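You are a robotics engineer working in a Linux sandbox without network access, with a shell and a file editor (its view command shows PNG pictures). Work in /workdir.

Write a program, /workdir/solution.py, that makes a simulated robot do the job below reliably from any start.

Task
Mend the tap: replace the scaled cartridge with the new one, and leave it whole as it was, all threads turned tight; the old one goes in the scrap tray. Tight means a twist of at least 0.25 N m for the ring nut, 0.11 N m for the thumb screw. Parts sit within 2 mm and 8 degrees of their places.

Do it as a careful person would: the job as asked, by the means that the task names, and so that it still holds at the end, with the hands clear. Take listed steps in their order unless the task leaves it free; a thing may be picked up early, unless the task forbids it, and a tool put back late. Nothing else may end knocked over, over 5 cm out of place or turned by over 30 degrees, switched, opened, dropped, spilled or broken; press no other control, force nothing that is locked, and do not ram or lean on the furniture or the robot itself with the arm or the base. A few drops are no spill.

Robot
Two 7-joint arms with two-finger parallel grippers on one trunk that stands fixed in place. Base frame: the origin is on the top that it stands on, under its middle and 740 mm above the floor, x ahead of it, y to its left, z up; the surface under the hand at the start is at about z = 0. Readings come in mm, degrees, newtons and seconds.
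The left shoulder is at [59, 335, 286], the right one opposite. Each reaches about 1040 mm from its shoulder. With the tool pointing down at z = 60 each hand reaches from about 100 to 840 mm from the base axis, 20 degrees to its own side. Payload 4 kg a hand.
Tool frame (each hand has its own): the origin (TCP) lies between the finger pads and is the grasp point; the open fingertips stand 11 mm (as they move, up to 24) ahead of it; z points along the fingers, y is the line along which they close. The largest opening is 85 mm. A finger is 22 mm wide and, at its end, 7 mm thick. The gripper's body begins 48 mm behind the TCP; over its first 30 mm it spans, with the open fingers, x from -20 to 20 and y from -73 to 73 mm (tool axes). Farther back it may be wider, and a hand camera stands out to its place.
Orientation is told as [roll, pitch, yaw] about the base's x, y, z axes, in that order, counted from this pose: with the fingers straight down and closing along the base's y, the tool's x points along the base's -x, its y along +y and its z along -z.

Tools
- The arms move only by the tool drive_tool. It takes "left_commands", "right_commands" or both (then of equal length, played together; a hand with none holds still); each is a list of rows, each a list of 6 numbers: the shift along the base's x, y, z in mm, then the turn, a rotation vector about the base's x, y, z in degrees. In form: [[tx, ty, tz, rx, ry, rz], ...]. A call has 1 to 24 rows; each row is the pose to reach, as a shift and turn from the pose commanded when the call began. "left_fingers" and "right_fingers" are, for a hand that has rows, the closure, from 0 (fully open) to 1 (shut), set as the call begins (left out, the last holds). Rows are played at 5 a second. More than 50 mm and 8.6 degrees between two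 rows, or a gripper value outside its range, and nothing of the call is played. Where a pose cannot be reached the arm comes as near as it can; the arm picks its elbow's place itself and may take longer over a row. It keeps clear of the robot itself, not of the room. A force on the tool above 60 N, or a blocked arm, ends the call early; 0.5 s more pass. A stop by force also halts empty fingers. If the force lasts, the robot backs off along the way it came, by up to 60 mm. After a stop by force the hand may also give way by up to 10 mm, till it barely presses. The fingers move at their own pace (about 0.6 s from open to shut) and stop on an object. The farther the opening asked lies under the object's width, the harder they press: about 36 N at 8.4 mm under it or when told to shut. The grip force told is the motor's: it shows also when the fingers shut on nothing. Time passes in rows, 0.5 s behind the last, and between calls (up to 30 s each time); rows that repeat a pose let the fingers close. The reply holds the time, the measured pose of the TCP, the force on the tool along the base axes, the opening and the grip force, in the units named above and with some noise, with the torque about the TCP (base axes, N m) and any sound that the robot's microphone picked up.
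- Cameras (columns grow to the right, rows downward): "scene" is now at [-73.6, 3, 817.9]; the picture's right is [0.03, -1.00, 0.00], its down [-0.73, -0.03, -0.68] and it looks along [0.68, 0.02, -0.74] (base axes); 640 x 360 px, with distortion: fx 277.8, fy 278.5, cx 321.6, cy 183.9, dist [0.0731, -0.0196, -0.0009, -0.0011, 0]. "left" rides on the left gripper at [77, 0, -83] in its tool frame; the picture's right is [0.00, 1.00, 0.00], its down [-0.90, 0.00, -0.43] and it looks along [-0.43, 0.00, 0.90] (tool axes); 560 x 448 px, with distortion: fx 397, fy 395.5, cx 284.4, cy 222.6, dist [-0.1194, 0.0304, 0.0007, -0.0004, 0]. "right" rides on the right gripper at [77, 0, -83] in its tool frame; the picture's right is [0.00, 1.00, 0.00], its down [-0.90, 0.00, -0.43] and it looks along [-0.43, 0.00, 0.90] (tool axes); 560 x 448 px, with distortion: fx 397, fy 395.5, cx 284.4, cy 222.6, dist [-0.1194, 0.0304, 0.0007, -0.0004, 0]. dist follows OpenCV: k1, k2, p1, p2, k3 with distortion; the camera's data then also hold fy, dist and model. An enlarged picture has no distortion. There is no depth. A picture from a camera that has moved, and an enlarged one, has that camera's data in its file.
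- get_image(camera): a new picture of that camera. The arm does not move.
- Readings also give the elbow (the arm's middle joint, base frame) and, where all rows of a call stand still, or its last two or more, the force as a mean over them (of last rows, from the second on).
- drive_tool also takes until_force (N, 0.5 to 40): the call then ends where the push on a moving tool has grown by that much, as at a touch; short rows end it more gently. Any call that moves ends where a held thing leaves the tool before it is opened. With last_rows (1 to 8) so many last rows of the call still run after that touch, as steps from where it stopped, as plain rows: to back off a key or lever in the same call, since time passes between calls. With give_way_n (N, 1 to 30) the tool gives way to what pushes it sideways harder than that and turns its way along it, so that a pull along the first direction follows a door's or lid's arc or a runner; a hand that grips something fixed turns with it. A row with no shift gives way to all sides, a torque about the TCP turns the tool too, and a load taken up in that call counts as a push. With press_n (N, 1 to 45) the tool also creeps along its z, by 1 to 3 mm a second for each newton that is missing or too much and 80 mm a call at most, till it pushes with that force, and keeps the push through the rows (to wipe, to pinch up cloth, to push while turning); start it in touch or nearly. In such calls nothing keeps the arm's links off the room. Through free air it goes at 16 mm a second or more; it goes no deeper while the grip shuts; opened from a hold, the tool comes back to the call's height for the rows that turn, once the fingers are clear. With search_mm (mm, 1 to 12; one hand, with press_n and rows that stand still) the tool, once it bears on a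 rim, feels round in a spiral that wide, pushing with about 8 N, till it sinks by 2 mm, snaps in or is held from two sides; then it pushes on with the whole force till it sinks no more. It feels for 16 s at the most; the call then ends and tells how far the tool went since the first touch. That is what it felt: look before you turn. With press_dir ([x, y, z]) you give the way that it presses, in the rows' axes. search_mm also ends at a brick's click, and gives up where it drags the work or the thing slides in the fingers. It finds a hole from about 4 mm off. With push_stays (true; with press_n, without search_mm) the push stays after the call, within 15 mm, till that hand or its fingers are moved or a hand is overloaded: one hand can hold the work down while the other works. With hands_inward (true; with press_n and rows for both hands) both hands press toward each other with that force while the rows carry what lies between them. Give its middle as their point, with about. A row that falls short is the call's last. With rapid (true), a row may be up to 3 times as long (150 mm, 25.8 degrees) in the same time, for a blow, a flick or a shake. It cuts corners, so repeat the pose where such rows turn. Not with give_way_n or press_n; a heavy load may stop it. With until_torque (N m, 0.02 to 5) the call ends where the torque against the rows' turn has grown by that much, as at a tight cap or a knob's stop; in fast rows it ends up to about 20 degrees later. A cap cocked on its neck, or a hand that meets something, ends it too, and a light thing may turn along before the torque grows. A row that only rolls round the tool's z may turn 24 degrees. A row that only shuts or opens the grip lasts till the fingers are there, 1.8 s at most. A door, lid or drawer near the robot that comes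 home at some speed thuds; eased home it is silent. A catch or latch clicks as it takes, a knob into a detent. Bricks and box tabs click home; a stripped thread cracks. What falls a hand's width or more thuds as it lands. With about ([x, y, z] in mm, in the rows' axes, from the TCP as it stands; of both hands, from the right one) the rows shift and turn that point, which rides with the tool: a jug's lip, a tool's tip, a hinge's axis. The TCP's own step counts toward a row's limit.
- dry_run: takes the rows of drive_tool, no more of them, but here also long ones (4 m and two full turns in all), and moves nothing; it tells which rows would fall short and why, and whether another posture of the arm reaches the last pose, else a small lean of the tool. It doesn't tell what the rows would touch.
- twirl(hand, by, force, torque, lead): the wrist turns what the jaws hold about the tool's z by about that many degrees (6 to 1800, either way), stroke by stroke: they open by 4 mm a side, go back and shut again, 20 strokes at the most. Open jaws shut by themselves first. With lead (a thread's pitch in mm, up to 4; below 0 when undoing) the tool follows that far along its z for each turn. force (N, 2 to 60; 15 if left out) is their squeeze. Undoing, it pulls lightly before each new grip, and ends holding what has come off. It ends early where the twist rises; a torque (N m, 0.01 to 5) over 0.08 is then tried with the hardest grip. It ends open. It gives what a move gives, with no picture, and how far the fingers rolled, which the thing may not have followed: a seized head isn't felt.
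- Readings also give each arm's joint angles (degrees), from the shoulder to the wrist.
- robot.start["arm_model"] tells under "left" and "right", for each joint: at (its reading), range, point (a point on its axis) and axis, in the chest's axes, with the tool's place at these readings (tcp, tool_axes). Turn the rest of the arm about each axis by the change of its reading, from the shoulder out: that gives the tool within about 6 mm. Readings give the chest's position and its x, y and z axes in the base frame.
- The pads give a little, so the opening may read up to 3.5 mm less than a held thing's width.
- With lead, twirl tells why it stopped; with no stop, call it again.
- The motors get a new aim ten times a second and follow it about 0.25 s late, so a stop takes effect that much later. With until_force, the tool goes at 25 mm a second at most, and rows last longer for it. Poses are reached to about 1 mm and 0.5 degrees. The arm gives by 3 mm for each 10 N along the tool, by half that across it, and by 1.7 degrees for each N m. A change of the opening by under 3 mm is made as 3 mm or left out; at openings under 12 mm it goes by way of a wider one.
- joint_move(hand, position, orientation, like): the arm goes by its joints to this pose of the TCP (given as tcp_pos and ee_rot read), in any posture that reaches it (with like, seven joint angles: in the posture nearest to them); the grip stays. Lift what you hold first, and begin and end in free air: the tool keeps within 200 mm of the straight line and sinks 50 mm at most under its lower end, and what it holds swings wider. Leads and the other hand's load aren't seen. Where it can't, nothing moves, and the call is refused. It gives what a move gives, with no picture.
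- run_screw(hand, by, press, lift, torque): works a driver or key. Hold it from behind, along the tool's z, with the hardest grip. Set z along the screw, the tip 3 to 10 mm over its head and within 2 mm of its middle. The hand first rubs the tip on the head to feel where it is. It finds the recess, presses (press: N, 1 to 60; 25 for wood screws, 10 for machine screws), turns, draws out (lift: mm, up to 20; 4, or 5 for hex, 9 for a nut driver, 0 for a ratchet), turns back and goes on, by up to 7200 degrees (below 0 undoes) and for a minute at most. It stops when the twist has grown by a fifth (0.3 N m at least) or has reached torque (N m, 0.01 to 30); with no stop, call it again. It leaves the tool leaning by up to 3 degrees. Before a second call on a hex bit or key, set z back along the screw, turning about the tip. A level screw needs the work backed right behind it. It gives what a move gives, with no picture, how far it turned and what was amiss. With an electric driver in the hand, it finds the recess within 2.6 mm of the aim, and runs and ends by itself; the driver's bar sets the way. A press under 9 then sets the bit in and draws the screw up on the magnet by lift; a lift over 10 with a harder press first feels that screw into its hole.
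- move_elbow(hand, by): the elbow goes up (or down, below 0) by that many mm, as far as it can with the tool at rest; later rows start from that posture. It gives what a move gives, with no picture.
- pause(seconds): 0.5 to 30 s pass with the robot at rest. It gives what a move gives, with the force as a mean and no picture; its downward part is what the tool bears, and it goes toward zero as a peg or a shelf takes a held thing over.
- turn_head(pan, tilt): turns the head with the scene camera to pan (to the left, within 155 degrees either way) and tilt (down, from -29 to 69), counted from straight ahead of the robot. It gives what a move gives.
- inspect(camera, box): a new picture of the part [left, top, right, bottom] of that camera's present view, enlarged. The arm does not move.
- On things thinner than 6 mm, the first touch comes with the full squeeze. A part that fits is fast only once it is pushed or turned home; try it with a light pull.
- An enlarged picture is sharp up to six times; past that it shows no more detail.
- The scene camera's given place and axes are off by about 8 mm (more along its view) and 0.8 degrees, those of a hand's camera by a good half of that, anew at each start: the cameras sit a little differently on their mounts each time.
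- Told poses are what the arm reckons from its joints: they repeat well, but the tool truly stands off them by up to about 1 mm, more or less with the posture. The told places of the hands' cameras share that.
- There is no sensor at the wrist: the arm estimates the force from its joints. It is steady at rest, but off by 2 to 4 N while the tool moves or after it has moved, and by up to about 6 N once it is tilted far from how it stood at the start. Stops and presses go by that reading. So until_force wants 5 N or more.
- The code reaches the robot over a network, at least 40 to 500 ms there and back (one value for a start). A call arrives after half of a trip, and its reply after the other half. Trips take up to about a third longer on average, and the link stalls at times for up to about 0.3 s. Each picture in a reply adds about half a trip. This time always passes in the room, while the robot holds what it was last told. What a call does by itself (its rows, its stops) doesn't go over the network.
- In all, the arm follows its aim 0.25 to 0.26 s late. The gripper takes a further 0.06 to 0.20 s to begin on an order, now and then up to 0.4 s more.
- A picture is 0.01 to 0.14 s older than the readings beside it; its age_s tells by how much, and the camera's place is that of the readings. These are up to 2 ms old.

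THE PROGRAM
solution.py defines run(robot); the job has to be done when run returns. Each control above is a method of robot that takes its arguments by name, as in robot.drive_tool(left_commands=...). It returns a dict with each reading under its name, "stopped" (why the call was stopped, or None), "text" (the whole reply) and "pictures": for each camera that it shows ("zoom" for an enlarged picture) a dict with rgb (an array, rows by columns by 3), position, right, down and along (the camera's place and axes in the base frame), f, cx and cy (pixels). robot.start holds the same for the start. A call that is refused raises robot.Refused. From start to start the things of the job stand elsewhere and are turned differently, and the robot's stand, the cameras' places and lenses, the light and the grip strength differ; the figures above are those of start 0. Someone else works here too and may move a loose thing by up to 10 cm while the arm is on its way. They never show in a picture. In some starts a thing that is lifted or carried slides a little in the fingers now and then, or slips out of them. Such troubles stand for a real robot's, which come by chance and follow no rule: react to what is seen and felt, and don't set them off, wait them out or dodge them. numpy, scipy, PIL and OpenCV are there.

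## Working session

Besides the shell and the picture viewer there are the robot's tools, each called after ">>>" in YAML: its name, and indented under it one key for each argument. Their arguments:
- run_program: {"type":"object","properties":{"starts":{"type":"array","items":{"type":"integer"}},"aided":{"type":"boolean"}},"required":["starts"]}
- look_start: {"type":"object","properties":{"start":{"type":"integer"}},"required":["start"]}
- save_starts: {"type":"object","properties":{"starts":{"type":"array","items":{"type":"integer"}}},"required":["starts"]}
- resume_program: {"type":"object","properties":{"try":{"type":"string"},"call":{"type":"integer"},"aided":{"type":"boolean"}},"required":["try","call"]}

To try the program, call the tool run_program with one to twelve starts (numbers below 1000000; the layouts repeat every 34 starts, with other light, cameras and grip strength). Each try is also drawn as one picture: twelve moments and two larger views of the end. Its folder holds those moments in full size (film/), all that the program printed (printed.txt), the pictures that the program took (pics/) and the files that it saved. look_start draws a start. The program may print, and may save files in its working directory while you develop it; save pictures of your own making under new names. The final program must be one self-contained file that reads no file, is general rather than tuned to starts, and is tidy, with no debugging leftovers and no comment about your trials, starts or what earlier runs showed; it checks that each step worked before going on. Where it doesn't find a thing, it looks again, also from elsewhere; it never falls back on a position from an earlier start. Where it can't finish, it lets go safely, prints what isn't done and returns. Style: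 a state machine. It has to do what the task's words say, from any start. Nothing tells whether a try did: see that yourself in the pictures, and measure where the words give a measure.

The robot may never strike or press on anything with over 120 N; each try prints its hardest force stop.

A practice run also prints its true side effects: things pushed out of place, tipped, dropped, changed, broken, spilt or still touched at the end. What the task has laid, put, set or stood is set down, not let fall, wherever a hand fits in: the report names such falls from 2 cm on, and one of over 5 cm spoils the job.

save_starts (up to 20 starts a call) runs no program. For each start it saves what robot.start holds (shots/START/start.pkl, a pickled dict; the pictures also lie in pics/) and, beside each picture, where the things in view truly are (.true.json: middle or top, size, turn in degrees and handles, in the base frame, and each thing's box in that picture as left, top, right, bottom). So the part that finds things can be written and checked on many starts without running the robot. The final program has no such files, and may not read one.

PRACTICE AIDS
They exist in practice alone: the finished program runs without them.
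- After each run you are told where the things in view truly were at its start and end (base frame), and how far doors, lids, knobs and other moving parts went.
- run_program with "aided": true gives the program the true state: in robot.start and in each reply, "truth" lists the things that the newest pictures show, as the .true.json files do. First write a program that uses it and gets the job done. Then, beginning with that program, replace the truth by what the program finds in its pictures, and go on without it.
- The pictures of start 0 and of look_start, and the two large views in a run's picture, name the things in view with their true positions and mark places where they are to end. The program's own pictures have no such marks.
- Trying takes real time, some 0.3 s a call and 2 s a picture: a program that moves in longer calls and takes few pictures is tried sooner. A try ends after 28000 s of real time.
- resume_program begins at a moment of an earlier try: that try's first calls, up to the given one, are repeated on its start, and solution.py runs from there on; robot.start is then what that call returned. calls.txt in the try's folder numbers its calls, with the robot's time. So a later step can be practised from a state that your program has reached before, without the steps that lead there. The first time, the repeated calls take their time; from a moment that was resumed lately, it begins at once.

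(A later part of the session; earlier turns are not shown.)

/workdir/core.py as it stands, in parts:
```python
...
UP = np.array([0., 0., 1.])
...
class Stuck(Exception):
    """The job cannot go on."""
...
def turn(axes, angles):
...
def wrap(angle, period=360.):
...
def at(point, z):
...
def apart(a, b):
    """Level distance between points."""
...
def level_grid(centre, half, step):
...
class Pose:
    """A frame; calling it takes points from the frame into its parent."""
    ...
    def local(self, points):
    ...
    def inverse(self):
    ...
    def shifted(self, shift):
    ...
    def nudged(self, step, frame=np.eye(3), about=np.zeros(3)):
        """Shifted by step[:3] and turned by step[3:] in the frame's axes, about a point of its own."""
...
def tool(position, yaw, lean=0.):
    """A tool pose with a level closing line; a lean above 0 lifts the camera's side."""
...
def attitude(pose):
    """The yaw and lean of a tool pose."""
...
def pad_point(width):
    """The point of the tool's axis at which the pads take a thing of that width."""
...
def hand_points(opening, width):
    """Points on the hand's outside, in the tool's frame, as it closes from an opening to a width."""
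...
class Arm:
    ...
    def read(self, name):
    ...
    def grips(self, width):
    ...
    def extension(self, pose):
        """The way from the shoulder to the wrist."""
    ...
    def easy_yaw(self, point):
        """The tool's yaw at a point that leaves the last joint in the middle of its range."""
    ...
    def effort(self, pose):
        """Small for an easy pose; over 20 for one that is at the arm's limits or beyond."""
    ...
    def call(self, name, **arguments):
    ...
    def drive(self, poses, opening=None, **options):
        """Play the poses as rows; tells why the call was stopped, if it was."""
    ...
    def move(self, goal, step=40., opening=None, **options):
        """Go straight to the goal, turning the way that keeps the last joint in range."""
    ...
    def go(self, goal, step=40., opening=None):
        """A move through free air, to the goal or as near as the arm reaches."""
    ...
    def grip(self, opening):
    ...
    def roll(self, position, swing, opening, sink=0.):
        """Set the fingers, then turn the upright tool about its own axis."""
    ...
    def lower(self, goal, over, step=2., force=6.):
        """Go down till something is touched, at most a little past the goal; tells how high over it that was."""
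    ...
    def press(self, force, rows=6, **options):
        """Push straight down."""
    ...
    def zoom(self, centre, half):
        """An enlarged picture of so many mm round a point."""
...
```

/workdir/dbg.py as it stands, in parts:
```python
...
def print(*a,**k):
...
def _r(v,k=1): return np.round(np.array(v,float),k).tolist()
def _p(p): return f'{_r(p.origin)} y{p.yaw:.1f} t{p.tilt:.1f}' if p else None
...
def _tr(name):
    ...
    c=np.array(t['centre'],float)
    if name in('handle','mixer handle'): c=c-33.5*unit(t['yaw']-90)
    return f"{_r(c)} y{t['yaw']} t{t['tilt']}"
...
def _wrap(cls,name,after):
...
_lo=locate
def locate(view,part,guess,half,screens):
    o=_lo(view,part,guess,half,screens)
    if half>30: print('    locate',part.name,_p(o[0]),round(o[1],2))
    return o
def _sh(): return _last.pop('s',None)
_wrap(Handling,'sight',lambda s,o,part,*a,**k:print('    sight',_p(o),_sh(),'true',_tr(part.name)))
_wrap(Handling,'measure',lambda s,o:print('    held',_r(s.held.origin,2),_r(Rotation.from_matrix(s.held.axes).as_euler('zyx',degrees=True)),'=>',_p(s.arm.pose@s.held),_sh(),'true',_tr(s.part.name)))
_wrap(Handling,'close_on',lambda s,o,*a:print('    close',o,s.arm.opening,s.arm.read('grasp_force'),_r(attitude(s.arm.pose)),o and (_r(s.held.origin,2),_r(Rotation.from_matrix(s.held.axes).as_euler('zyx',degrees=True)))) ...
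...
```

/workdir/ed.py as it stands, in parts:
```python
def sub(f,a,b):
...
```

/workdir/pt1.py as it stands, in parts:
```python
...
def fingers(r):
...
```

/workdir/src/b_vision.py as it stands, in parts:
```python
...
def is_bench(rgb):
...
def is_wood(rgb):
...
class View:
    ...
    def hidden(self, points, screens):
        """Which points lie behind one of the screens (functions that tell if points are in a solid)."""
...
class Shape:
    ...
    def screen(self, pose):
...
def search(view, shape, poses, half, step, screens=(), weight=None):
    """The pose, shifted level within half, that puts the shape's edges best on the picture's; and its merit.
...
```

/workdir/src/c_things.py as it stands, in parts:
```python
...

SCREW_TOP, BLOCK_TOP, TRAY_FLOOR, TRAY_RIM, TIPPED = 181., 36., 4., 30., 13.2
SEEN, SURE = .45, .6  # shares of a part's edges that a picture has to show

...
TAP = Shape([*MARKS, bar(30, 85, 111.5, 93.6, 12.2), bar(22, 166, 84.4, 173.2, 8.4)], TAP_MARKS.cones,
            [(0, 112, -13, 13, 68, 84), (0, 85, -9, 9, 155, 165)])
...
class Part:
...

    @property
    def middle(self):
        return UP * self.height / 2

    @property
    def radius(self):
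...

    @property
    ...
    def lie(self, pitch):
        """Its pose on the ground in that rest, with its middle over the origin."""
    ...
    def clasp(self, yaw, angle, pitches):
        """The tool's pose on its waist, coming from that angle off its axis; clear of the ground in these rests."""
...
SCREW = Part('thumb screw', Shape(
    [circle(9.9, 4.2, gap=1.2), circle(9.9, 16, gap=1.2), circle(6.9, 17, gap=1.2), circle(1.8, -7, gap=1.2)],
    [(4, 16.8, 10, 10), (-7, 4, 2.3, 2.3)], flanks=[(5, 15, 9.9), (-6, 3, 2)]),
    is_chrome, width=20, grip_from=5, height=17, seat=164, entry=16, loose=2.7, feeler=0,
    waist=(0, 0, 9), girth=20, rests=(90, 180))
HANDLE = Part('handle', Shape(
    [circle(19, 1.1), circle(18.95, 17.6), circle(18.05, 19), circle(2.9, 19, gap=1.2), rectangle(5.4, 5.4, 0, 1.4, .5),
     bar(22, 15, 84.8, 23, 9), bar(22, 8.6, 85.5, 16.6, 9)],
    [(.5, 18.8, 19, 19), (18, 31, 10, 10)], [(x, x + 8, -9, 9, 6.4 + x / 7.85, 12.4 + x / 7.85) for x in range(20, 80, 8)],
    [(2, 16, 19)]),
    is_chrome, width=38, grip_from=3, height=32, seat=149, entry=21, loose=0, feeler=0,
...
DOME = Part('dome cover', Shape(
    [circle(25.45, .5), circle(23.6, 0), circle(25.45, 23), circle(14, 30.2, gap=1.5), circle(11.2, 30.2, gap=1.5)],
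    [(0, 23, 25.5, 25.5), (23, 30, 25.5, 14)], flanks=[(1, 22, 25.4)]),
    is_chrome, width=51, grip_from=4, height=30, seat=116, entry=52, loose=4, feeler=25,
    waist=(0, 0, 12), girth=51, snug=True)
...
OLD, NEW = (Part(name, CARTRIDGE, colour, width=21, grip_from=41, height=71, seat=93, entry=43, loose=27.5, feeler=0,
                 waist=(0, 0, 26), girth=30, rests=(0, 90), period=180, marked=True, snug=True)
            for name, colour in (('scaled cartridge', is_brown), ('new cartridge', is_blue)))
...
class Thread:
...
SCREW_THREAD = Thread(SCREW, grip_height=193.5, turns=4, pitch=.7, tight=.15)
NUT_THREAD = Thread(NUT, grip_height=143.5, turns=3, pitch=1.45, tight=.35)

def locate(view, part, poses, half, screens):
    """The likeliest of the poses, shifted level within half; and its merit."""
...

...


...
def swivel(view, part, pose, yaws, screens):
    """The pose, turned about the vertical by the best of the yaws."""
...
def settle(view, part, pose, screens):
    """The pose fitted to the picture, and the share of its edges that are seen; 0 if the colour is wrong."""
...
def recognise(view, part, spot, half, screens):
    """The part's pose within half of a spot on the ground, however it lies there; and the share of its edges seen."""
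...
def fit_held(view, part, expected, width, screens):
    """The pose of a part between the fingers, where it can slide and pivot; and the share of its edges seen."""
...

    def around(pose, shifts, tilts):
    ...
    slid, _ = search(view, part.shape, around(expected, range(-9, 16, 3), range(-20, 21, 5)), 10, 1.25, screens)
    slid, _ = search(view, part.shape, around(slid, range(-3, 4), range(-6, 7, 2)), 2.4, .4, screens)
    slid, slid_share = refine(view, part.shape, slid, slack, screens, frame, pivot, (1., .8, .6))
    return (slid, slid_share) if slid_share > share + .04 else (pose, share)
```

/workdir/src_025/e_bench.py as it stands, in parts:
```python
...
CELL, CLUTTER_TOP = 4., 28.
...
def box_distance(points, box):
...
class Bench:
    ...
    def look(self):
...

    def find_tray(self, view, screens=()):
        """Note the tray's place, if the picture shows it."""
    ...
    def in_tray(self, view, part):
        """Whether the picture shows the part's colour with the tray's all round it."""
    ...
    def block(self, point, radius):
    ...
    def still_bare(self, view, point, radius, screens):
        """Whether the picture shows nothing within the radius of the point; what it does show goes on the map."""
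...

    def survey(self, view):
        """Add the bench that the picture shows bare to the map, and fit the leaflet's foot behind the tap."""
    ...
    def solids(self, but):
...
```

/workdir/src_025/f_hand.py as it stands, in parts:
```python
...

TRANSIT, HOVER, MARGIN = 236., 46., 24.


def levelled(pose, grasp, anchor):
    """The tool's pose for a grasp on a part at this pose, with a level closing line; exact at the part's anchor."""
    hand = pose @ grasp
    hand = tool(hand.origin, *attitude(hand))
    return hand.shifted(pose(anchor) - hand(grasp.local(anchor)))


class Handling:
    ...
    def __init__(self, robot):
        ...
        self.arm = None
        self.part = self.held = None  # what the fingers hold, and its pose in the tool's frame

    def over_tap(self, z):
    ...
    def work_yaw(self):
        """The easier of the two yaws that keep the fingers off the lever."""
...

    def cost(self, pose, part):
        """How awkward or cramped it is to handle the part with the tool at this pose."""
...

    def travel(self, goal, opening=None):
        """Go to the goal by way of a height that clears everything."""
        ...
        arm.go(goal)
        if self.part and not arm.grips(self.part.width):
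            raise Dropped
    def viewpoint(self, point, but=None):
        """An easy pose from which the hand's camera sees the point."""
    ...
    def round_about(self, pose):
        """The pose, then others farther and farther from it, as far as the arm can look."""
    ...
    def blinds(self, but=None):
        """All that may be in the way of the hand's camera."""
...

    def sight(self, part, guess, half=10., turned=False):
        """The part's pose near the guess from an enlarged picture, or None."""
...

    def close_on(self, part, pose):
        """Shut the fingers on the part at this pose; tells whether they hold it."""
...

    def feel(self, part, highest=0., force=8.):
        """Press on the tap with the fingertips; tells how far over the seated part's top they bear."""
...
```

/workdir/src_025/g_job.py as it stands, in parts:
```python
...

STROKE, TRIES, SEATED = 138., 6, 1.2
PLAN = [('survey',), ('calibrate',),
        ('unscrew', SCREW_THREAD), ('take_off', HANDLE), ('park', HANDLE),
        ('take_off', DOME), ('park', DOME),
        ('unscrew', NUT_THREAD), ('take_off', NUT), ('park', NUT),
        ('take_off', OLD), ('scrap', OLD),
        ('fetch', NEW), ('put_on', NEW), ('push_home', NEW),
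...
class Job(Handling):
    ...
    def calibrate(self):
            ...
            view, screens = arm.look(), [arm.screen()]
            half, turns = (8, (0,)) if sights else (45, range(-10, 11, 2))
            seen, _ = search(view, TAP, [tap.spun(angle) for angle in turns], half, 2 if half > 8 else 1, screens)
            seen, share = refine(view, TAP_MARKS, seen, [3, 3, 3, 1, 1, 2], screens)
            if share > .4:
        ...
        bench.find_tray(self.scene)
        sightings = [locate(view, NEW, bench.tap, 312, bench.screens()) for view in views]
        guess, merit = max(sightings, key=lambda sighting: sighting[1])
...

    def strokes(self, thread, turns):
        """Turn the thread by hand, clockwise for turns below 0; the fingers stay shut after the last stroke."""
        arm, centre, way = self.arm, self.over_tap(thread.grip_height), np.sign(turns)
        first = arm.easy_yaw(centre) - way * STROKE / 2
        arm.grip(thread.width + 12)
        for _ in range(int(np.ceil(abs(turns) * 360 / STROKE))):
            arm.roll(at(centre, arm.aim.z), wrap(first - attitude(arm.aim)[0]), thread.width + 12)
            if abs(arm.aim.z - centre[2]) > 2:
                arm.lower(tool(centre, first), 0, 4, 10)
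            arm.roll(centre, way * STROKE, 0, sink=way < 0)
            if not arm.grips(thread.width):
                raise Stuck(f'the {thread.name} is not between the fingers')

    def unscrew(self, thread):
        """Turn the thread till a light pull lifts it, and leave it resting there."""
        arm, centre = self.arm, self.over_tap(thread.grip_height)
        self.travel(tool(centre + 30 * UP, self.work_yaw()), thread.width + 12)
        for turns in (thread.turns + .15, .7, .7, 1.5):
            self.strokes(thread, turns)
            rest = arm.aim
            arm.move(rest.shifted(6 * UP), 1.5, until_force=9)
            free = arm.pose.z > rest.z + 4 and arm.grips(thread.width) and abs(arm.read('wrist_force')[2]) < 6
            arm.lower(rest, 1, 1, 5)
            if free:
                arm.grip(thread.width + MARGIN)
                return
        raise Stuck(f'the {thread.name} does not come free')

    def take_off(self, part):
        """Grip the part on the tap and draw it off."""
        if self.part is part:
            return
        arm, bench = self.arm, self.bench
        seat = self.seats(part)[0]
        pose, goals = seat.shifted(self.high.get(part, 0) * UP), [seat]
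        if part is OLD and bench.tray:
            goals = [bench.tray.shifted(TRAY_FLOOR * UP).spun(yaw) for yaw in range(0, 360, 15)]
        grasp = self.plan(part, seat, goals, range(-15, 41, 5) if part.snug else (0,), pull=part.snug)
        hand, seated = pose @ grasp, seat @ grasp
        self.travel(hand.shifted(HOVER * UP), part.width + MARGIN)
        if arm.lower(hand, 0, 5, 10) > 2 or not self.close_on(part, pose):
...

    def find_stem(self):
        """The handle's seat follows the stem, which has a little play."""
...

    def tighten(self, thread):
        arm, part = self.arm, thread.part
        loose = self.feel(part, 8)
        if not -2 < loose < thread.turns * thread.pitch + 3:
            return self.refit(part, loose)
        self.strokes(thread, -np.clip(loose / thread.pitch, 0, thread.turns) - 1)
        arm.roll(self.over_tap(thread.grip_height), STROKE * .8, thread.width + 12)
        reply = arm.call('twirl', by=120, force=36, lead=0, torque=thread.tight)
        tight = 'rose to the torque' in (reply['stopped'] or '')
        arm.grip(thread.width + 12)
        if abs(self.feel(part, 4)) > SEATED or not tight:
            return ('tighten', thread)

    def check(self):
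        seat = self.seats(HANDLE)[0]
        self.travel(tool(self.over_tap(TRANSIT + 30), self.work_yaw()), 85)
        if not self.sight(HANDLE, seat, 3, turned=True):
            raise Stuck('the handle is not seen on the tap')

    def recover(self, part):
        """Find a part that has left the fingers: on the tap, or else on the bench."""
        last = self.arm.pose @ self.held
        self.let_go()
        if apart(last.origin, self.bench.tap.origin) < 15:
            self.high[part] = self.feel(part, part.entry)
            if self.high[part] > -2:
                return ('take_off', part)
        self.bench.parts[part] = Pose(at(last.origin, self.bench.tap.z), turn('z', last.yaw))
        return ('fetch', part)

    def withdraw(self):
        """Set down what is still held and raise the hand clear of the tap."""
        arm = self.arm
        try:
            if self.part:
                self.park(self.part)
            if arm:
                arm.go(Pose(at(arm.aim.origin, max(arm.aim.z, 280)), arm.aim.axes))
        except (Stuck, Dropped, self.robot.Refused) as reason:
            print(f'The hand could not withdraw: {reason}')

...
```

```bash
cd /workdir; python3 - <<'EOF'
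from ed import sub
# ---- things
sub('c_things.py',"SEEN, SURE = .45, .6","SEEN, SURE = .42, .6")
sub('c_things.py','''    slid, _ = search(view, part.shape, around(slid, range(-3, 4), range(-6, 7, 2)), 2.4, .4, screens)
''','''    if part is HANDLE:
        slid, _ = search(view, part.shape, [slid.spun(yaw) for yaw in range(-20, 21, 2)], 1.25, 1.25, screens)
    slid, _ = search(view, part.shape, around(slid, range(-3, 4), range(-6, 7, 2)), 2.4, .4, screens)
''')
sub('c_things.py','''    @property
    def radius(self):
        """Of the level circle round its middle that holds it, however it lies."""
        return np.linalg.norm(self.shape.edges[:, :3] - self.middle, axis=1).max()
''','''    @property
    def span(self):
        """How far round its middle a picture of it has to reach."""
        return np.clip(1.8 * np.abs(self.shape.bounds[:4]).max(), 45, 62)
''')
# ---- bench
sub('e_bench.py','''    def survey(self, view):''','''    def ground(self, points):
        """The points, set down on the bench or on the tap's block."""
        on_block = np.all(np.abs(self.tap.local(points)[..., :2]) < [55, 85], -1)
        return np.concatenate([points[..., :2], (self.tap.z + BLOCK_TOP * on_block)[..., None]], -1)

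    def strays(self, view, part, screens):
        """The spots where the picture shows the part's colour on what was bare bench or block."""
        cells = self.ground(self.cells)
        colours, on_block = view.colours(cells), cells[..., 2] > self.tap.z
        odd = part.colour(colours) & np.where(on_block, ~is_wood(colours), (self.clearing > CELL) & ~is_bench(colours))
        near = [lambda points, pose=pose, box=box: box_distance(pose.local(points), box) < 2 for pose, box in self.solids(part)]
        odd[odd] = ~view.hidden(cells[odd] + 2 * UP, [*screens, *near])
        odd = cv2.morphologyEx(odd.astype(np.uint8), cv2.MORPH_OPEN, np.ones((2, 2), np.uint8))
        count, labels = cv2.connectedComponents(cv2.dilate(odd, np.ones((3, 3), np.uint8)))
        blobs = [cells[(labels == label) & (odd > 0)] for label in range(1, count)]
        spots = [blob.mean(0) for blob in blobs if 6 <= len(blob) < 500]
        return [self.ground(spot + (view.position - spot) * 15 / view.position[2]) for spot in spots]

    def survey(self, view):''')
s=open('src/f_hand.py').read()
def between(a,b,new):
    global s
    i=s.index(a); j=s.index(b,i) if b else len(s); s=s[:i]+new+s[j:]
between('TRANSIT, HOVER','def levelled','''TRANSIT, HOVER, MARGIN = 236., 46., 24.
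LEANS = (-32, 58)  # of a tool at the bench: the camera, or else the wrist, comes down to it beyond these


def backed(hand, by):
    """The tool's pose, drawn back along its own axis."""
    return hand.shifted(-by * hand.axes[:, 2])


''')
s=s.replace("self.part = self.held = None  # what the fingers hold, and its pose in the tool's frame","self.part = self.held = self.width = None  # what the fingers hold, its pose in the tool's frame, its width")
between('    def cost(self, pose, part):','    def travel','''    def cost(self, pose, part, width):
        """How awkward or cramped it is to come to this pose of the tool and grip the part there."""
        if apart(pose.origin, self.bench.tap.origin) < 25:
            return self.arm.effort(pose)
        points = hand_points(width + MARGIN, width)
        room = self.bench.room(np.vstack([pose(points), backed(pose, HOVER)(points) + 40 * UP]), part).min()
        return self.arm.effort(pose) + max(0, 12 - room) ** 2 / 4

    def plan(self, part, pose, goals, leans=(0,), pull=False):
        """The grasp that suits the upright part where it stands and at the best of the goals."""
        def near_cost(grasp):
            hand = pose @ grasp
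            return self.cost(hand, part, part.width) + pull * max(0, apart(self.arm.extension(hand), 0) - 520) / 5

        def cost(grasp):
            return near_cost(grasp) + min(self.arm.effort(goal @ grasp) for goal in goals)

        yaws = (0, 180) if part is HANDLE else range(0, 360, 10)
        grasps = sorted((part.grasp(yaw, lean) for yaw in yaws for lean in leans), key=near_cost)
        return min(grasps[:160], key=cost)

    def plan_fallen(self, part, pose):
        """The part's pose and a grip on its waist, if possible one with which it can be tumbled at once."""
        pitch, options = part.pitch(pose), []
        for yaw, sense in ((0, 1), (180, -1)):
            for lean in (LEANS[0], -15, 0, 15, 30, 45, LEANS[1]):
                ready = lean == LEANS[yaw > 0]
                grasp = part.clasp(yaw, pitch + sense * lean, (pitch, tumbled(pitch)) if ready else (pitch,))
                for spun in [pose.spun(spin) for spin in range(0, 360 if pitch == 180 else 1, 15)]:
                    hand = levelled(spun, grasp, part.waist)
                    options.append((self.cost(hand, part, part.girth) + 6 * (not ready), spun, grasp))
        return min(options, key=lambda option: option[0])[1:]

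''')
s=s.replace("not arm.grips(self.part.width)","not arm.grips(self.width)")
between('    def sight(self','    def find_tray','''    def sight(self, part, guess, half=10.):
        """The part's pose from an enlarged picture, if it lies as guessed to within half; else None."""
        view, screens = self.arm.zoom(guess(part.middle), part.span), self.blinds(part)
        pose, share = settle(view, part, locate(view, part, [guess], half, screens)[0], screens)
        return pose if share > SEEN else None

    def identify(self, part, spot, half):
        """The part's pose from an enlarged picture, however it lies within half of the spot; else None."""
        view = self.arm.zoom(spot + 15 * UP, 100 if part is HANDLE else 36 + half)
        pose, share = recognise(view, part, spot, half, self.blinds(part))
        return pose if share > SEEN else None

    def find(self, part):
        """Look for the part where it was last seen, and then farther round."""
        arm, bench = self.arm, self.bench
        for place in self.round_about(bench.parts.get(part, bench.tap)):
            self.travel(self.viewpoint(place.origin, part), 85)
            view, screens = arm.look(), self.blinds(part)
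            upright, merit = locate(view, part, [Pose(at(place.origin, bench.tap.z), place.axes)], 144, screens)
            spots = [(upright.origin, 10)] * int(merit > .3)
            strays = sorted(bench.strays(view, part, screens), key=lambda spot: apart(spot, place.origin))
            spots += [(spot, 48 if part is HANDLE else 24) for spot in strays[:4]]
            spots += [(upright.origin, 10)] * int(.15 < merit <= .3)
            pose = next(filter(None, (self.identify(part, *spot) for spot in spots)), None)
            if pose and apart(pose.origin, place.origin) > 40:
                self.travel(self.viewpoint(pose.origin, part))
                pose = self.identify(part, bench.ground(pose(part.middle)), 10)
            if pose:
                bench.parts[part] = pose
                return pose
        raise Stuck(f'the {part.name} is nowhere to be seen')

''')
between('    def close_on','    def feel','''    def close_on(self, part, pose, width):
        """Shut the fingers on the part at this pose; tells whether they hold it."""
        arm = self.arm
        held = arm.pose.inverse() @ pose
        arm.grip(0)
        if not arm.grips(width):
            arm.grip(min(85, width + MARGIN))
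            return False
        # The fingers draw the part to their middle and square it up between them.
        pivot = held.local(pad_point(width)) * [width == HANDLE.girth, 0, 1]
        skew = np.cross(held.axes[:, 2], [0, 1, 0]) * np.degrees(np.arcsin(held.axes[1, 2]))
        self.part, self.held, self.width = part, held.nudged(np.r_[0, -held(pivot)[1], 0, -skew], about=pivot), width
        arm.holding = True
        self.bench.parts.pop(part, None)
        return True

    def let_go(self, margin=MARGIN):
        self.part, self.held, self.arm.holding = None, None, False
        self.arm.drive([self.arm.pose] * 5, min(85, self.width + margin))

    def pick(self, part, pose, grasp, width):
        """Take the part from where it lies, looking again on the way; tells whether the fingers hold it."""
        arm, anchor = self.arm, grasp(pad_point(width))
        self.travel(backed(levelled(pose, grasp, anchor), HOVER), width + MARGIN)
        pose = self.sight(part, pose)
        if not pose:
            return False
        hand = levelled(pose, grasp, anchor)
        arm.go(backed(hand, 36))
        last = arm.lower(hand, 0, 4, 7) < 2 and self.sight(part, pose, 4)
        held = last and apart(last.origin, pose.origin) < 3 and self.close_on(part, last, width)
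        arm.go(backed(hand, HOVER), 10)
        return held

    def measure(self):
        """Fit the held part in the picture: it may have slid or pivoted between the fingers."""
        arm, part = self.arm, self.part
        view = arm.zoom((arm.pose @ self.held)(part.middle), part.span)
        pose, share = fit_held(view, part, view.hand @ self.held, self.width, [arm.screen()])
        if share > SEEN + .03:
            self.held = view.hand.inverse() @ pose

    def hand_for(self, goal):
        """The tool's pose that brings the held part to the goal."""
        return levelled(goal, self.held.inverse(), np.zeros(3))

    def carry(self, goal):
        """Carry the held part to high over the goal."""
        hand = self.hand_for(goal)
        hanging = hand.z - goal(self.part.shape.edges[:, :3])[:, 2].min()
        self.travel(Pose(at(hand.origin, max(TRANSIT, hanging + 170)), hand.axes))

    def approach(self, goal, height):
        """See how the held part sits in the fingers and bring it to so high over the goal."""
        self.measure()
        hand = self.hand_for(goal)
        self.arm.go(hand.shifted(height * UP), 25)
        return hand

    def best_rest(self):
        """The most upright of the rests in which the part can be set down as it is held."""
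        def excess(pitch):
            lean = attitude(self.hand_for(self.part.lie(pitch)))[1]
            return max(0, LEANS[0] - 10 - lean, lean - LEANS[1] - 10)
        return min((0, 90, self.part.rests[-1]), key=excess)

    def free_place(self, pitch, leans=()):
        """A pose for the held part on the bare bench near the tap, with room for the hand, also at these leans."""
        bench, part, front = self.bench, self.part, self.bench.tap([100, 0, 0])
        spots = level_grid(bench.tap.origin, 420, 15).reshape(-1, 3)
        reach, room = apart(spots, self.arm.shoulder), bench.room(spots + 5 * UP) - self.width / 2
        awkward = apart(spots, front) / 40 + np.clip(60 - room, 0, None) / 4 + np.clip(340 - reach, 0, None) / 20
        usable = (reach > 270) & (reach < 640) & (room > 32)
        options = [(Pose(spots[index], turn('z', bench.tap.yaw + yaw)) @ part.lie(pitch), awkward[index])
                   for index in np.flatnonzero(usable)[np.argsort(awkward[usable])[:40]] for yaw in range(0, 360, 30)]
        if not options:
            raise Stuck('there is no free place on the bench')

        def cost(pose):
            hand = self.hand_for(pose)
            yaw = attitude(hand)[0]
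            hands = [hand, *(tool(hand.origin, yaw, lean) for lean in leans)]
            room = bench.room(pose(part.shape.edges[::4, :3])).min()
            return (max(self.cost(one, part, self.width) for one in hands) + max(0, 35 - room) / 2
                    + abs(wrap(yaw - attitude(self.arm.aim)[0])) / 60)
        return min(options, key=lambda option: cost(option[0]) + option[1])[0]

    def set_down(self, place):
        """Bring the held part to rest at the place, still gripped; tells whether the place was free."""
        arm, bench, middle = self.arm, self.bench, place(self.part.middle)
        self.carry(place)
        if not bench.still_bare(arm.look(), middle, self.width / 2 + 25, self.blinds()):
            return False
        arm.go(self.hand_for(place).shifted(40 * UP))
        if arm.lower(self.approach(place, 16), 12) > 11:
            bench.block(middle, self.width / 2)
            return False
        return True

    def regrip(self, pose, pitch):
        """Swing the barely opened fingers round the resting part to the grip for its next tumble."""
        arm, part = self.arm, self.part
        yaw = 180 * int(self.held.axes[1, 1] < 0)
        sense, first, last = -1 if yaw else 1, attitude(arm.aim)[1], LEANS[yaw > 0]
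        grasps = [part.clasp(yaw, pitch + sense * lean, (pitch,)) for lean in np.linspace(first, last, 14)]
        grasps += [part.clasp(yaw, pitch + sense * last, (pitch, tumbled(pitch)))] * 2
        self.let_go(6)
        self.bench.parts[part] = pose
        arm.drive([levelled(pose, grasp, part.waist) for grasp in grasps])
        pose = self.sight(part, pose, 5) or pose
        arm.go(levelled(pose, grasps[-1], part.waist))
        return self.close_on(part, pose, part.girth)

''')
open('src/f_hand.py','w').write(s)
sub('c_things.py','''def locate(''','''def tumbled(pitch):
    """The rest that is a quarter turn nearer to upright."""
    return 90 if pitch > 90 else 0


def locate(''')

s=open('src/g_job.py').read()
s=s.replace("STROKE, TRIES, SEATED = 138., 6, 1.2","STROKE, TRIES, SEATED = 138., 8, 1.2")
s=s.replace('''            half, turns = (8, (0,)) if sights else (45, range(-10, 11, 2))
            seen, _ = search(view, TAP, [tap.spun(angle) for angle in turns], half, 2 if half > 8 else 1, screens)
''','''            seen = tap
            for half, step, turns, heights in ((45, 3, (-8, -4, 0, 4, 8), (-16, -8, 0, 8, 16)), (5, 1, (-2, 0, 2), (-4, 0, 4))):
                poses = [seen.spun(angle).shifted(height * UP) for angle in turns for height in heights]
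                seen, _ = search(view, TAP, poses, half, step, screens)
''')
s=s.replace("locate(view, NEW, bench.tap, 312","locate(view, NEW, [bench.tap], 312")
between('    def strokes','    def find_stem','''    def strokes(self, thread, turns):
        """Turn the thread by hand, clockwise for turns below 0; tells whether the fingers, left shut, hold it."""
        arm, centre, way = self.arm, self.over_tap(thread.grip_height), np.sign(turns)
        first, wide = arm.easy_yaw(centre) - way * STROKE / 2, thread.part.width + 12
        arm.grip(wide)
        for _ in range(int(np.ceil(abs(turns) * 360 / STROKE))):
            arm.roll(at(centre, max(arm.aim.z, centre[2] + 1)), wrap(first - attitude(arm.aim)[0]), wide)
            if arm.aim.z > centre[2] + 3:
                arm.lower(tool(centre, first), 0, 4, 10)
            arm.roll(centre, way * STROKE, 0, sink=way < 0)
            if not arm.grips(thread.part.width):
                return False
        return True

    def unscrew(self, thread):
        """Turn the thread till a light pull lifts it, and leave it resting there."""
        arm, width = self.arm, thread.part.width
        self.travel(tool(self.over_tap(thread.grip_height + 30), self.work_yaw()), width + 12)
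        for turns in (thread.turns + .15, .7, .7, 1.5):
            if not self.strokes(thread, turns):
                raise Stuck(f'the {thread.name} is not between the fingers')
            rest, height = arm.aim, arm.pose.z
            arm.move(rest.shifted(3.5 * UP), 1, until_force=9)
            free = arm.pose.z > height + 2.3 and abs(arm.read('wrist_force')[2]) < 6
            arm.lower(rest, 0, 1, 5)
            if free:
                arm.grip(width + MARGIN)
                return
        raise Stuck(f'the {thread.name} does not come free')

    def take_off(self, part):
        """Grip the part on the tap and draw it off."""
        arm, bench = self.arm, self.bench
        if self.part is part or part in bench.parts:
            return
        seat = self.seats(part)[0]
        pose, goals = seat.shifted(self.high.get(part, 0) * UP), [seat]
        if part is OLD and bench.tray:
            goals = [bench.tray.shifted(TRAY_FLOOR * UP).spun(yaw) for yaw in range(0, 360, 15)]
        grasp = self.plan(part, seat, goals, range(-15, 41, 5) if part.snug else (0,), pull=part.snug)
        hand, seated = pose @ grasp, seat @ grasp
        self.travel(hand.shifted(HOVER * UP), part.width + MARGIN)
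        if arm.lower(hand, 0, 5, 10) > 2 or not self.close_on(part, pose, part.width):
            self.high[part] = self.feel(part, part.entry)
            return ('take_off', part)
        # The arm gives under the pull, so the aim has to run well ahead of a part that sits tight.
        drawn = max(hand.z, seated.z + part.loose) + (24 if part.snug else 12)
        stop = arm.move(Pose(at(hand.origin, drawn), hand.axes), 1.5, until_force=36 if part.snug else 12)
        if stop or arm.pose.z < drawn - 5:
            arm.go(Pose(at(hand.origin, arm.pose.z), hand.axes))
            self.let_go()
            if not part.snug:
                return ('unscrew', SCREW_THREAD if part is HANDLE else NUT_THREAD)
            self.high[part] = self.feel(part, part.entry)
            return ('take_off', part)
        arm.go(seated.shifted(max(part.entry + 6, drawn - seated.z) * UP), 8)

    def park(self, part):
        """Set the part down on the bench."""
        if self.part is not part:
            return
        place = self.free_place(self.best_rest())
        if not self.set_down(place):
            return ('park', part)
        self.let_go()
        self.bench.parts[part] = place
        self.arm.go(backed(self.arm.aim, HOVER))
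        self.bench.parts[part] = self.sight(part, place) or self.find(part)

    def scrap(self, part):
        """Set the old cartridge down in the tray."""
        arm, bench = self.arm, self.bench

        def best_place():
            places = [bench.tray @ Pose([x, y, TRAY_FLOOR], turn('z', yaw))
                      for x in (-20, 0, 20) for y in (-10, 0, 10) for yaw in range(0, 360, 10)]
            return min(places, key=lambda place: arm.effort(self.hand_for(place)) + apart(place.origin, bench.tray.origin) / 10)

        if self.part is not part:
            return ('fetch', part)
        if bench.find_tray(bench.look()) or bench.tray:
            self.carry(best_place())
        if not bench.find_tray(arm.look(), self.blinds()):
            self.find_tray()
        place = best_place()
        if apart(self.hand_for(place).origin, arm.aim.origin) > 25:
            self.carry(place)
        hand = self.approach(place, TRAY_RIM + 8)
        if arm.lower(hand, 12) > 10:
            return ('scrap', part)
        self.let_go()
        arm.go(backed(hand, 30).shifted(70 * UP))
        if not bench.in_tray(arm.zoom(place(part.middle), 60), part):
            bench.parts[part] = place
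            return ('fetch', part)

    def fetch(self, part):
        """Pick the part up from where it lies."""
        if self.part is part:
            return
        pose = self.find(part)
        if part.pitch(pose):
            return ('stand_up', part) if self.pick(part, *self.plan_fallen(part, pose), part.girth) else ('fetch', part)
        goals = self.seats(part)
        if part is OLD and self.bench.tray:
            goals = [self.bench.tray.shifted(TRAY_FLOOR * UP).spun(yaw) for yaw in range(0, 360, 15)]
        if not self.pick(part, pose, self.plan(part, pose, goals, range(-30, 51, 5)), part.width):
            return ('fetch', part)

    def stand_up(self, part):
        """Turn a part that has fallen over, by a quarter turn for each grip. The screw cannot stand, so it stays in hand."""
        pitch = self.best_rest()
        if not pitch:
            return None if part is SCREW else ('park', part)
        place = self.free_place(pitch, LEANS)
        if self.set_down(place) and not self.regrip(place, pitch):
            self.arm.go(backed(self.arm.aim, HOVER), 10)
            return ('fetch', part)
        return ('stand_up', part)

    def put_on(self, part):
        """Lower the part onto its seat; where it bears on a rim, feel for the way in, or else grip it anew."""
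        arm = self.arm
        if self.part is not part:
            return ('fetch', part)
        seats = [self.stem] if part is HANDLE else self.seats(part)
        if part is SCREW:
            seats = [Pose(at(self.stem.origin, seat.z), seat.axes) for seat in seats]
        seat = min(seats, key=lambda seat: arm.effort(self.hand_for(seat)))
        self.carry(seat)
        hand = self.approach(seat, part.entry)
        arm.snapped = False
        if arm.lower(hand.shifted(part.loose * UP), 5) > 2.5:
            arm.press(8, search_mm=3)
        if part in (HANDLE, SCREW):
            self.measure()
        height = (arm.pose @ self.held).z - seat.z
        if not -3 < height < part.loose + 3:
            arm.go(Pose(at(arm.aim.origin, hand.z + part.entry), hand.axes), 5)
            return ('put_on' if part is SCREW else 'park', part)
        for force in (22, 30, 36) if part is NEW else ():
            if arm.pose.z > hand.z + 1.5:
                arm.press(force, 8)
        self.high[part] = (arm.pose @ self.held).z - seat.z
        self.let_go()

    def push_home(self, part):
        """Press the part down, no harder than it takes; the dome cover snaps in."""
        for force in (22, 34, 45, 45):
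            self.high[part] = self.feel(part, max(self.high[part], 0) + 6, force)
            if self.high[part] < SEATED and (self.arm.snapped or part is not DOME):
                break
        if not -2 < self.high[part] < SEATED:
            return self.refit(part, self.high[part])
        if part is DOME:
            self.find_stem()

''')
between('    def tighten','    def withdraw','''    def tighten(self, thread):
        """Run the thread down by hand, and then turn it till its twist is high enough."""
        arm, part = self.arm, thread.part
        if self.part:
            return ('put_on', self.part)
        loose = self.feel(part, 8)
        if part is SCREW and abs(loose + SCREW_TOP - HUB_TOP) < 2.5:
            return ('fetch', SCREW)
        if not -2 < loose < part.loose + 3:
            return self.refit(HANDLE, loose - SCREW.loose) if part is SCREW else self.refit(part, loose)
        if not self.strokes(thread, -np.clip(loose / thread.pitch, 0, thread.turns) - 1):
            return ('tighten', thread)
        arm.roll(self.over_tap(thread.grip_height + 1), STROKE * .8, part.width + 12)
        arm.go(Pose(self.over_tap(thread.grip_height), arm.aim.axes))
        reply = arm.call('twirl', by=120, force=36, lead=0, torque=thread.tight)
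        tight = 'rose to the torque' in (reply['stopped'] or '')
        arm.grip(part.width + 12)
        if abs(self.feel(part, 4)) > SEATED or not tight:
            return ('tighten', thread)

    def check(self):
        seat = self.seats(HANDLE)[0]
        self.travel(tool(self.over_tap(TRANSIT + 30), self.work_yaw()), 85)
        view = self.arm.zoom(seat(HANDLE.middle), 90)
        pose, share = settle(view, HANDLE, swivel(view, HANDLE, seat, range(-14, 15, 2), self.blinds()), self.blinds())
        if share < SEEN or abs(wrap(pose.yaw - seat.yaw)) > 8:
            raise Stuck('the handle is not seen in its place')

    def recover(self, part):
        """Find a part that has left the fingers: on the tap, in the tray, or else on the bench."""
        arm, bench = self.arm, self.bench
        last = arm.pose @ self.held
        self.let_go()
        if apart(last.origin, bench.tap.origin) < 15:
            self.high[part] = self.feel(part, part.entry)
            if self.high[part] > -2:
                return None if part is SCREW else ('take_off', part)
        if part is OLD and bench.tray and apart(last.origin, bench.tray.origin) < 150:
            self.find_tray()
            if bench.in_tray(arm.zoom(bench.tray(20 * UP), 90), part):
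                self.step = PLAN.index(('scrap', OLD)) + 1
                return None
        bench.parts[part] = Pose(at(last.origin, bench.tap.z))
        return ('fetch', part)

''')
s=s.replace('''            if self.part:
                self.park(self.part)
''','''            for _ in range(TRIES):
                if self.part:
                    self.park(self.part)
''')
open('src/g_job.py','w').write(s)
sub('c_things.py',"SCREW_TOP, BLOCK_TOP, TRAY_FLOOR, TRAY_RIM, TIPPED = 181., 36., 4., 30., 13.2","SCREW_TOP, HUB_TOP, BLOCK_TOP, TRAY_FLOOR, TRAY_RIM, TIPPED = 181., 168., 36., 4., 30., 13.2")
sub('f_hand.py',"[Pose(at(place.origin, bench.tap.z), place.axes)]","[Pose(at(place.origin, bench.tap.z), turn('z', place.yaw))]")
d=open('dbg.py').read()
d=d.replace("def locate(view,part,guess,half,screens):","def locate(view,part,guess,half,screens):").replace("if half>30:","if half>60:")
d=d.replace("_wrap(Handling,'measure'","""_wrap(Handling,'identify',lambda s,o,part,spot,half:print('    identify',_r(spot,0),_p(o),_sh(),'true',_tr(part.name)))
_wrap(Bench,'strays',lambda s,o,*a:print('    strays',[_r(x,0) for x in o]))
_wrap(Handling,'measure'""")
d=d.replace("if name in('handle','mixer handle'): c=","if name in('handle','mixer handle') and t['tilt']<90: c=")
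open('dbg.py','w').write(d)
EOF
./build.sh -n; grep -n "pivot\|\.radius" src/*.py | grep -v "^src/a_" | cut -c1-150
cat > u6.py <<'EOF'
from u3 import *
# in-hand fits on recorded pictures, and strays
for run in ('025_start4','025_start7','025_start20','025_start21','025_start27','025_start29','025_start8'):
    R=recs(run)
    for f,r in R:
        if r['part']=='handle' and r['kind']=='inspect':
            v=V(r); t=r['truth']['mixer handle']; e=v.hand@P(r['held'])
            p,sh=fit_held(v,HANDLE,e,38,[screen(v.hand,r['width'])])
            print(f[5:],r['state'][:6],round(sh,2),(tcentre(HANDLE,p)-t['centre']).round(1),'dy',round(wrap(p.yaw+90-t['yaw']),1),'t',round(p.tilt,1),t['tilt'])
EOF
python3 u6.py
```

```text
src/c_things.py:209:    """The pose of a part between the fingers, where it can slide and pivot; and the share of its edges seen."""
src/c_things.py:210:    frame, pivot = view.hand.axes, expected.local(view.hand(pad_point(width)))
src/c_things.py:214:        return [pose.nudged(np.array([0, 0, z, 0, tilt, 0]), frame, pivot) for z in shifts for tilt in tilts]
src/c_things.py:216:    pose, share = refine(view, part.shape, expected, slack, screens, frame, pivot, (.8, .6))
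src/c_things.py:221:    slid, slid_share = refine(view, part.shape, slid, slack, screens, frame, pivot, (1., .8, .6))
src/f_hand.py:156:        pivot = held.local(pad_point(width)) * [width == HANDLE.girth, 0, 1]
src/f_hand.py:158:        self.part, self.held, self.width = part, held.nudged(np.r_[0, -held(pivot)[1], 0, -skew], about=pivot), width
src/f_hand.py:182:        """Fit the held part in the picture: it may have slid or pivoted between the fingers."""
025_start4/d014.pkl park t 0.81 [ 0.4 -0.9 -0.1] dy 0.3 t 3.6 4
025_start4/d049.pkl put on 0.86 [ 0.3 -0.2 -0.6] dy 0.1 t 0.0 0
025_start7/d014.pkl park t 0.74 [0.3 0.2 1.5] dy -0.3 t 1.2 4
025_start7/d048.pkl put on 0.79 [-0.6  0.1  0.3] dy 0.4 t 0.0 0
025_start20/d014.pkl park t 0.8 [ 0.2  0.7 -0.6] dy -0.9 t 7.5 7
025_start20/d046.pkl put on 0.79 [ 0.3 -0.4  0.4] dy 0.5 t 0.0 0
025_start21/d014.pkl park t 0.82 [ 1.2  0.3 -0.1] dy 1.2 t 4.0 4
025_start21/d046.pkl put on 0.84 [-0.4 -0.1 -0.1] dy 0.1 t 0.3 1
025_start21/d047.pkl put on 0.84 [ 1.1  0.  -0.4] dy 3.2 t 17.9 18
025_start21/d048.pkl put on 0.75 [-6.9 -0.9  0.6] dy -11.4 t 2.5 3
025_start21/d049.pkl put on 0.82 [-0.2  0.2  1. ] dy 0.2 t 4.4 5
025_start21/d050.pkl put on 0.82 [-0.5 -0.1  0.8] dy 0.3 t 4.5 4
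025_start21/d051.pkl put on 0.81 [0.2 0.2 0.2] dy -0.3 t 1.2 1
025_start21/d053.pkl put on 0.8 [-0.3  0.2 -0.5] dy 0.3 t 1.0 1
025_start27/d014.pkl park t 0.76 [ 0.  -0.1  2. ] dy 0.0 t 1.4 4
025_start27/d051.pkl put on 0.81 [ 0.3 -0.3  0.8] dy 0.4 t 0.4 0
025_start29/d014.pkl park t 0.84 [0.5 0.4 0.5] dy 0.1 t 3.7 4
025_start29/d050.pkl put on 0.85 [0.2 0.7 0.5] dy -0.5 t 0.0 0
025_start8/d013.pkl park t 0.75 [-0.1 -0.4  2.7] dy -0.6 t 0.9 4
```

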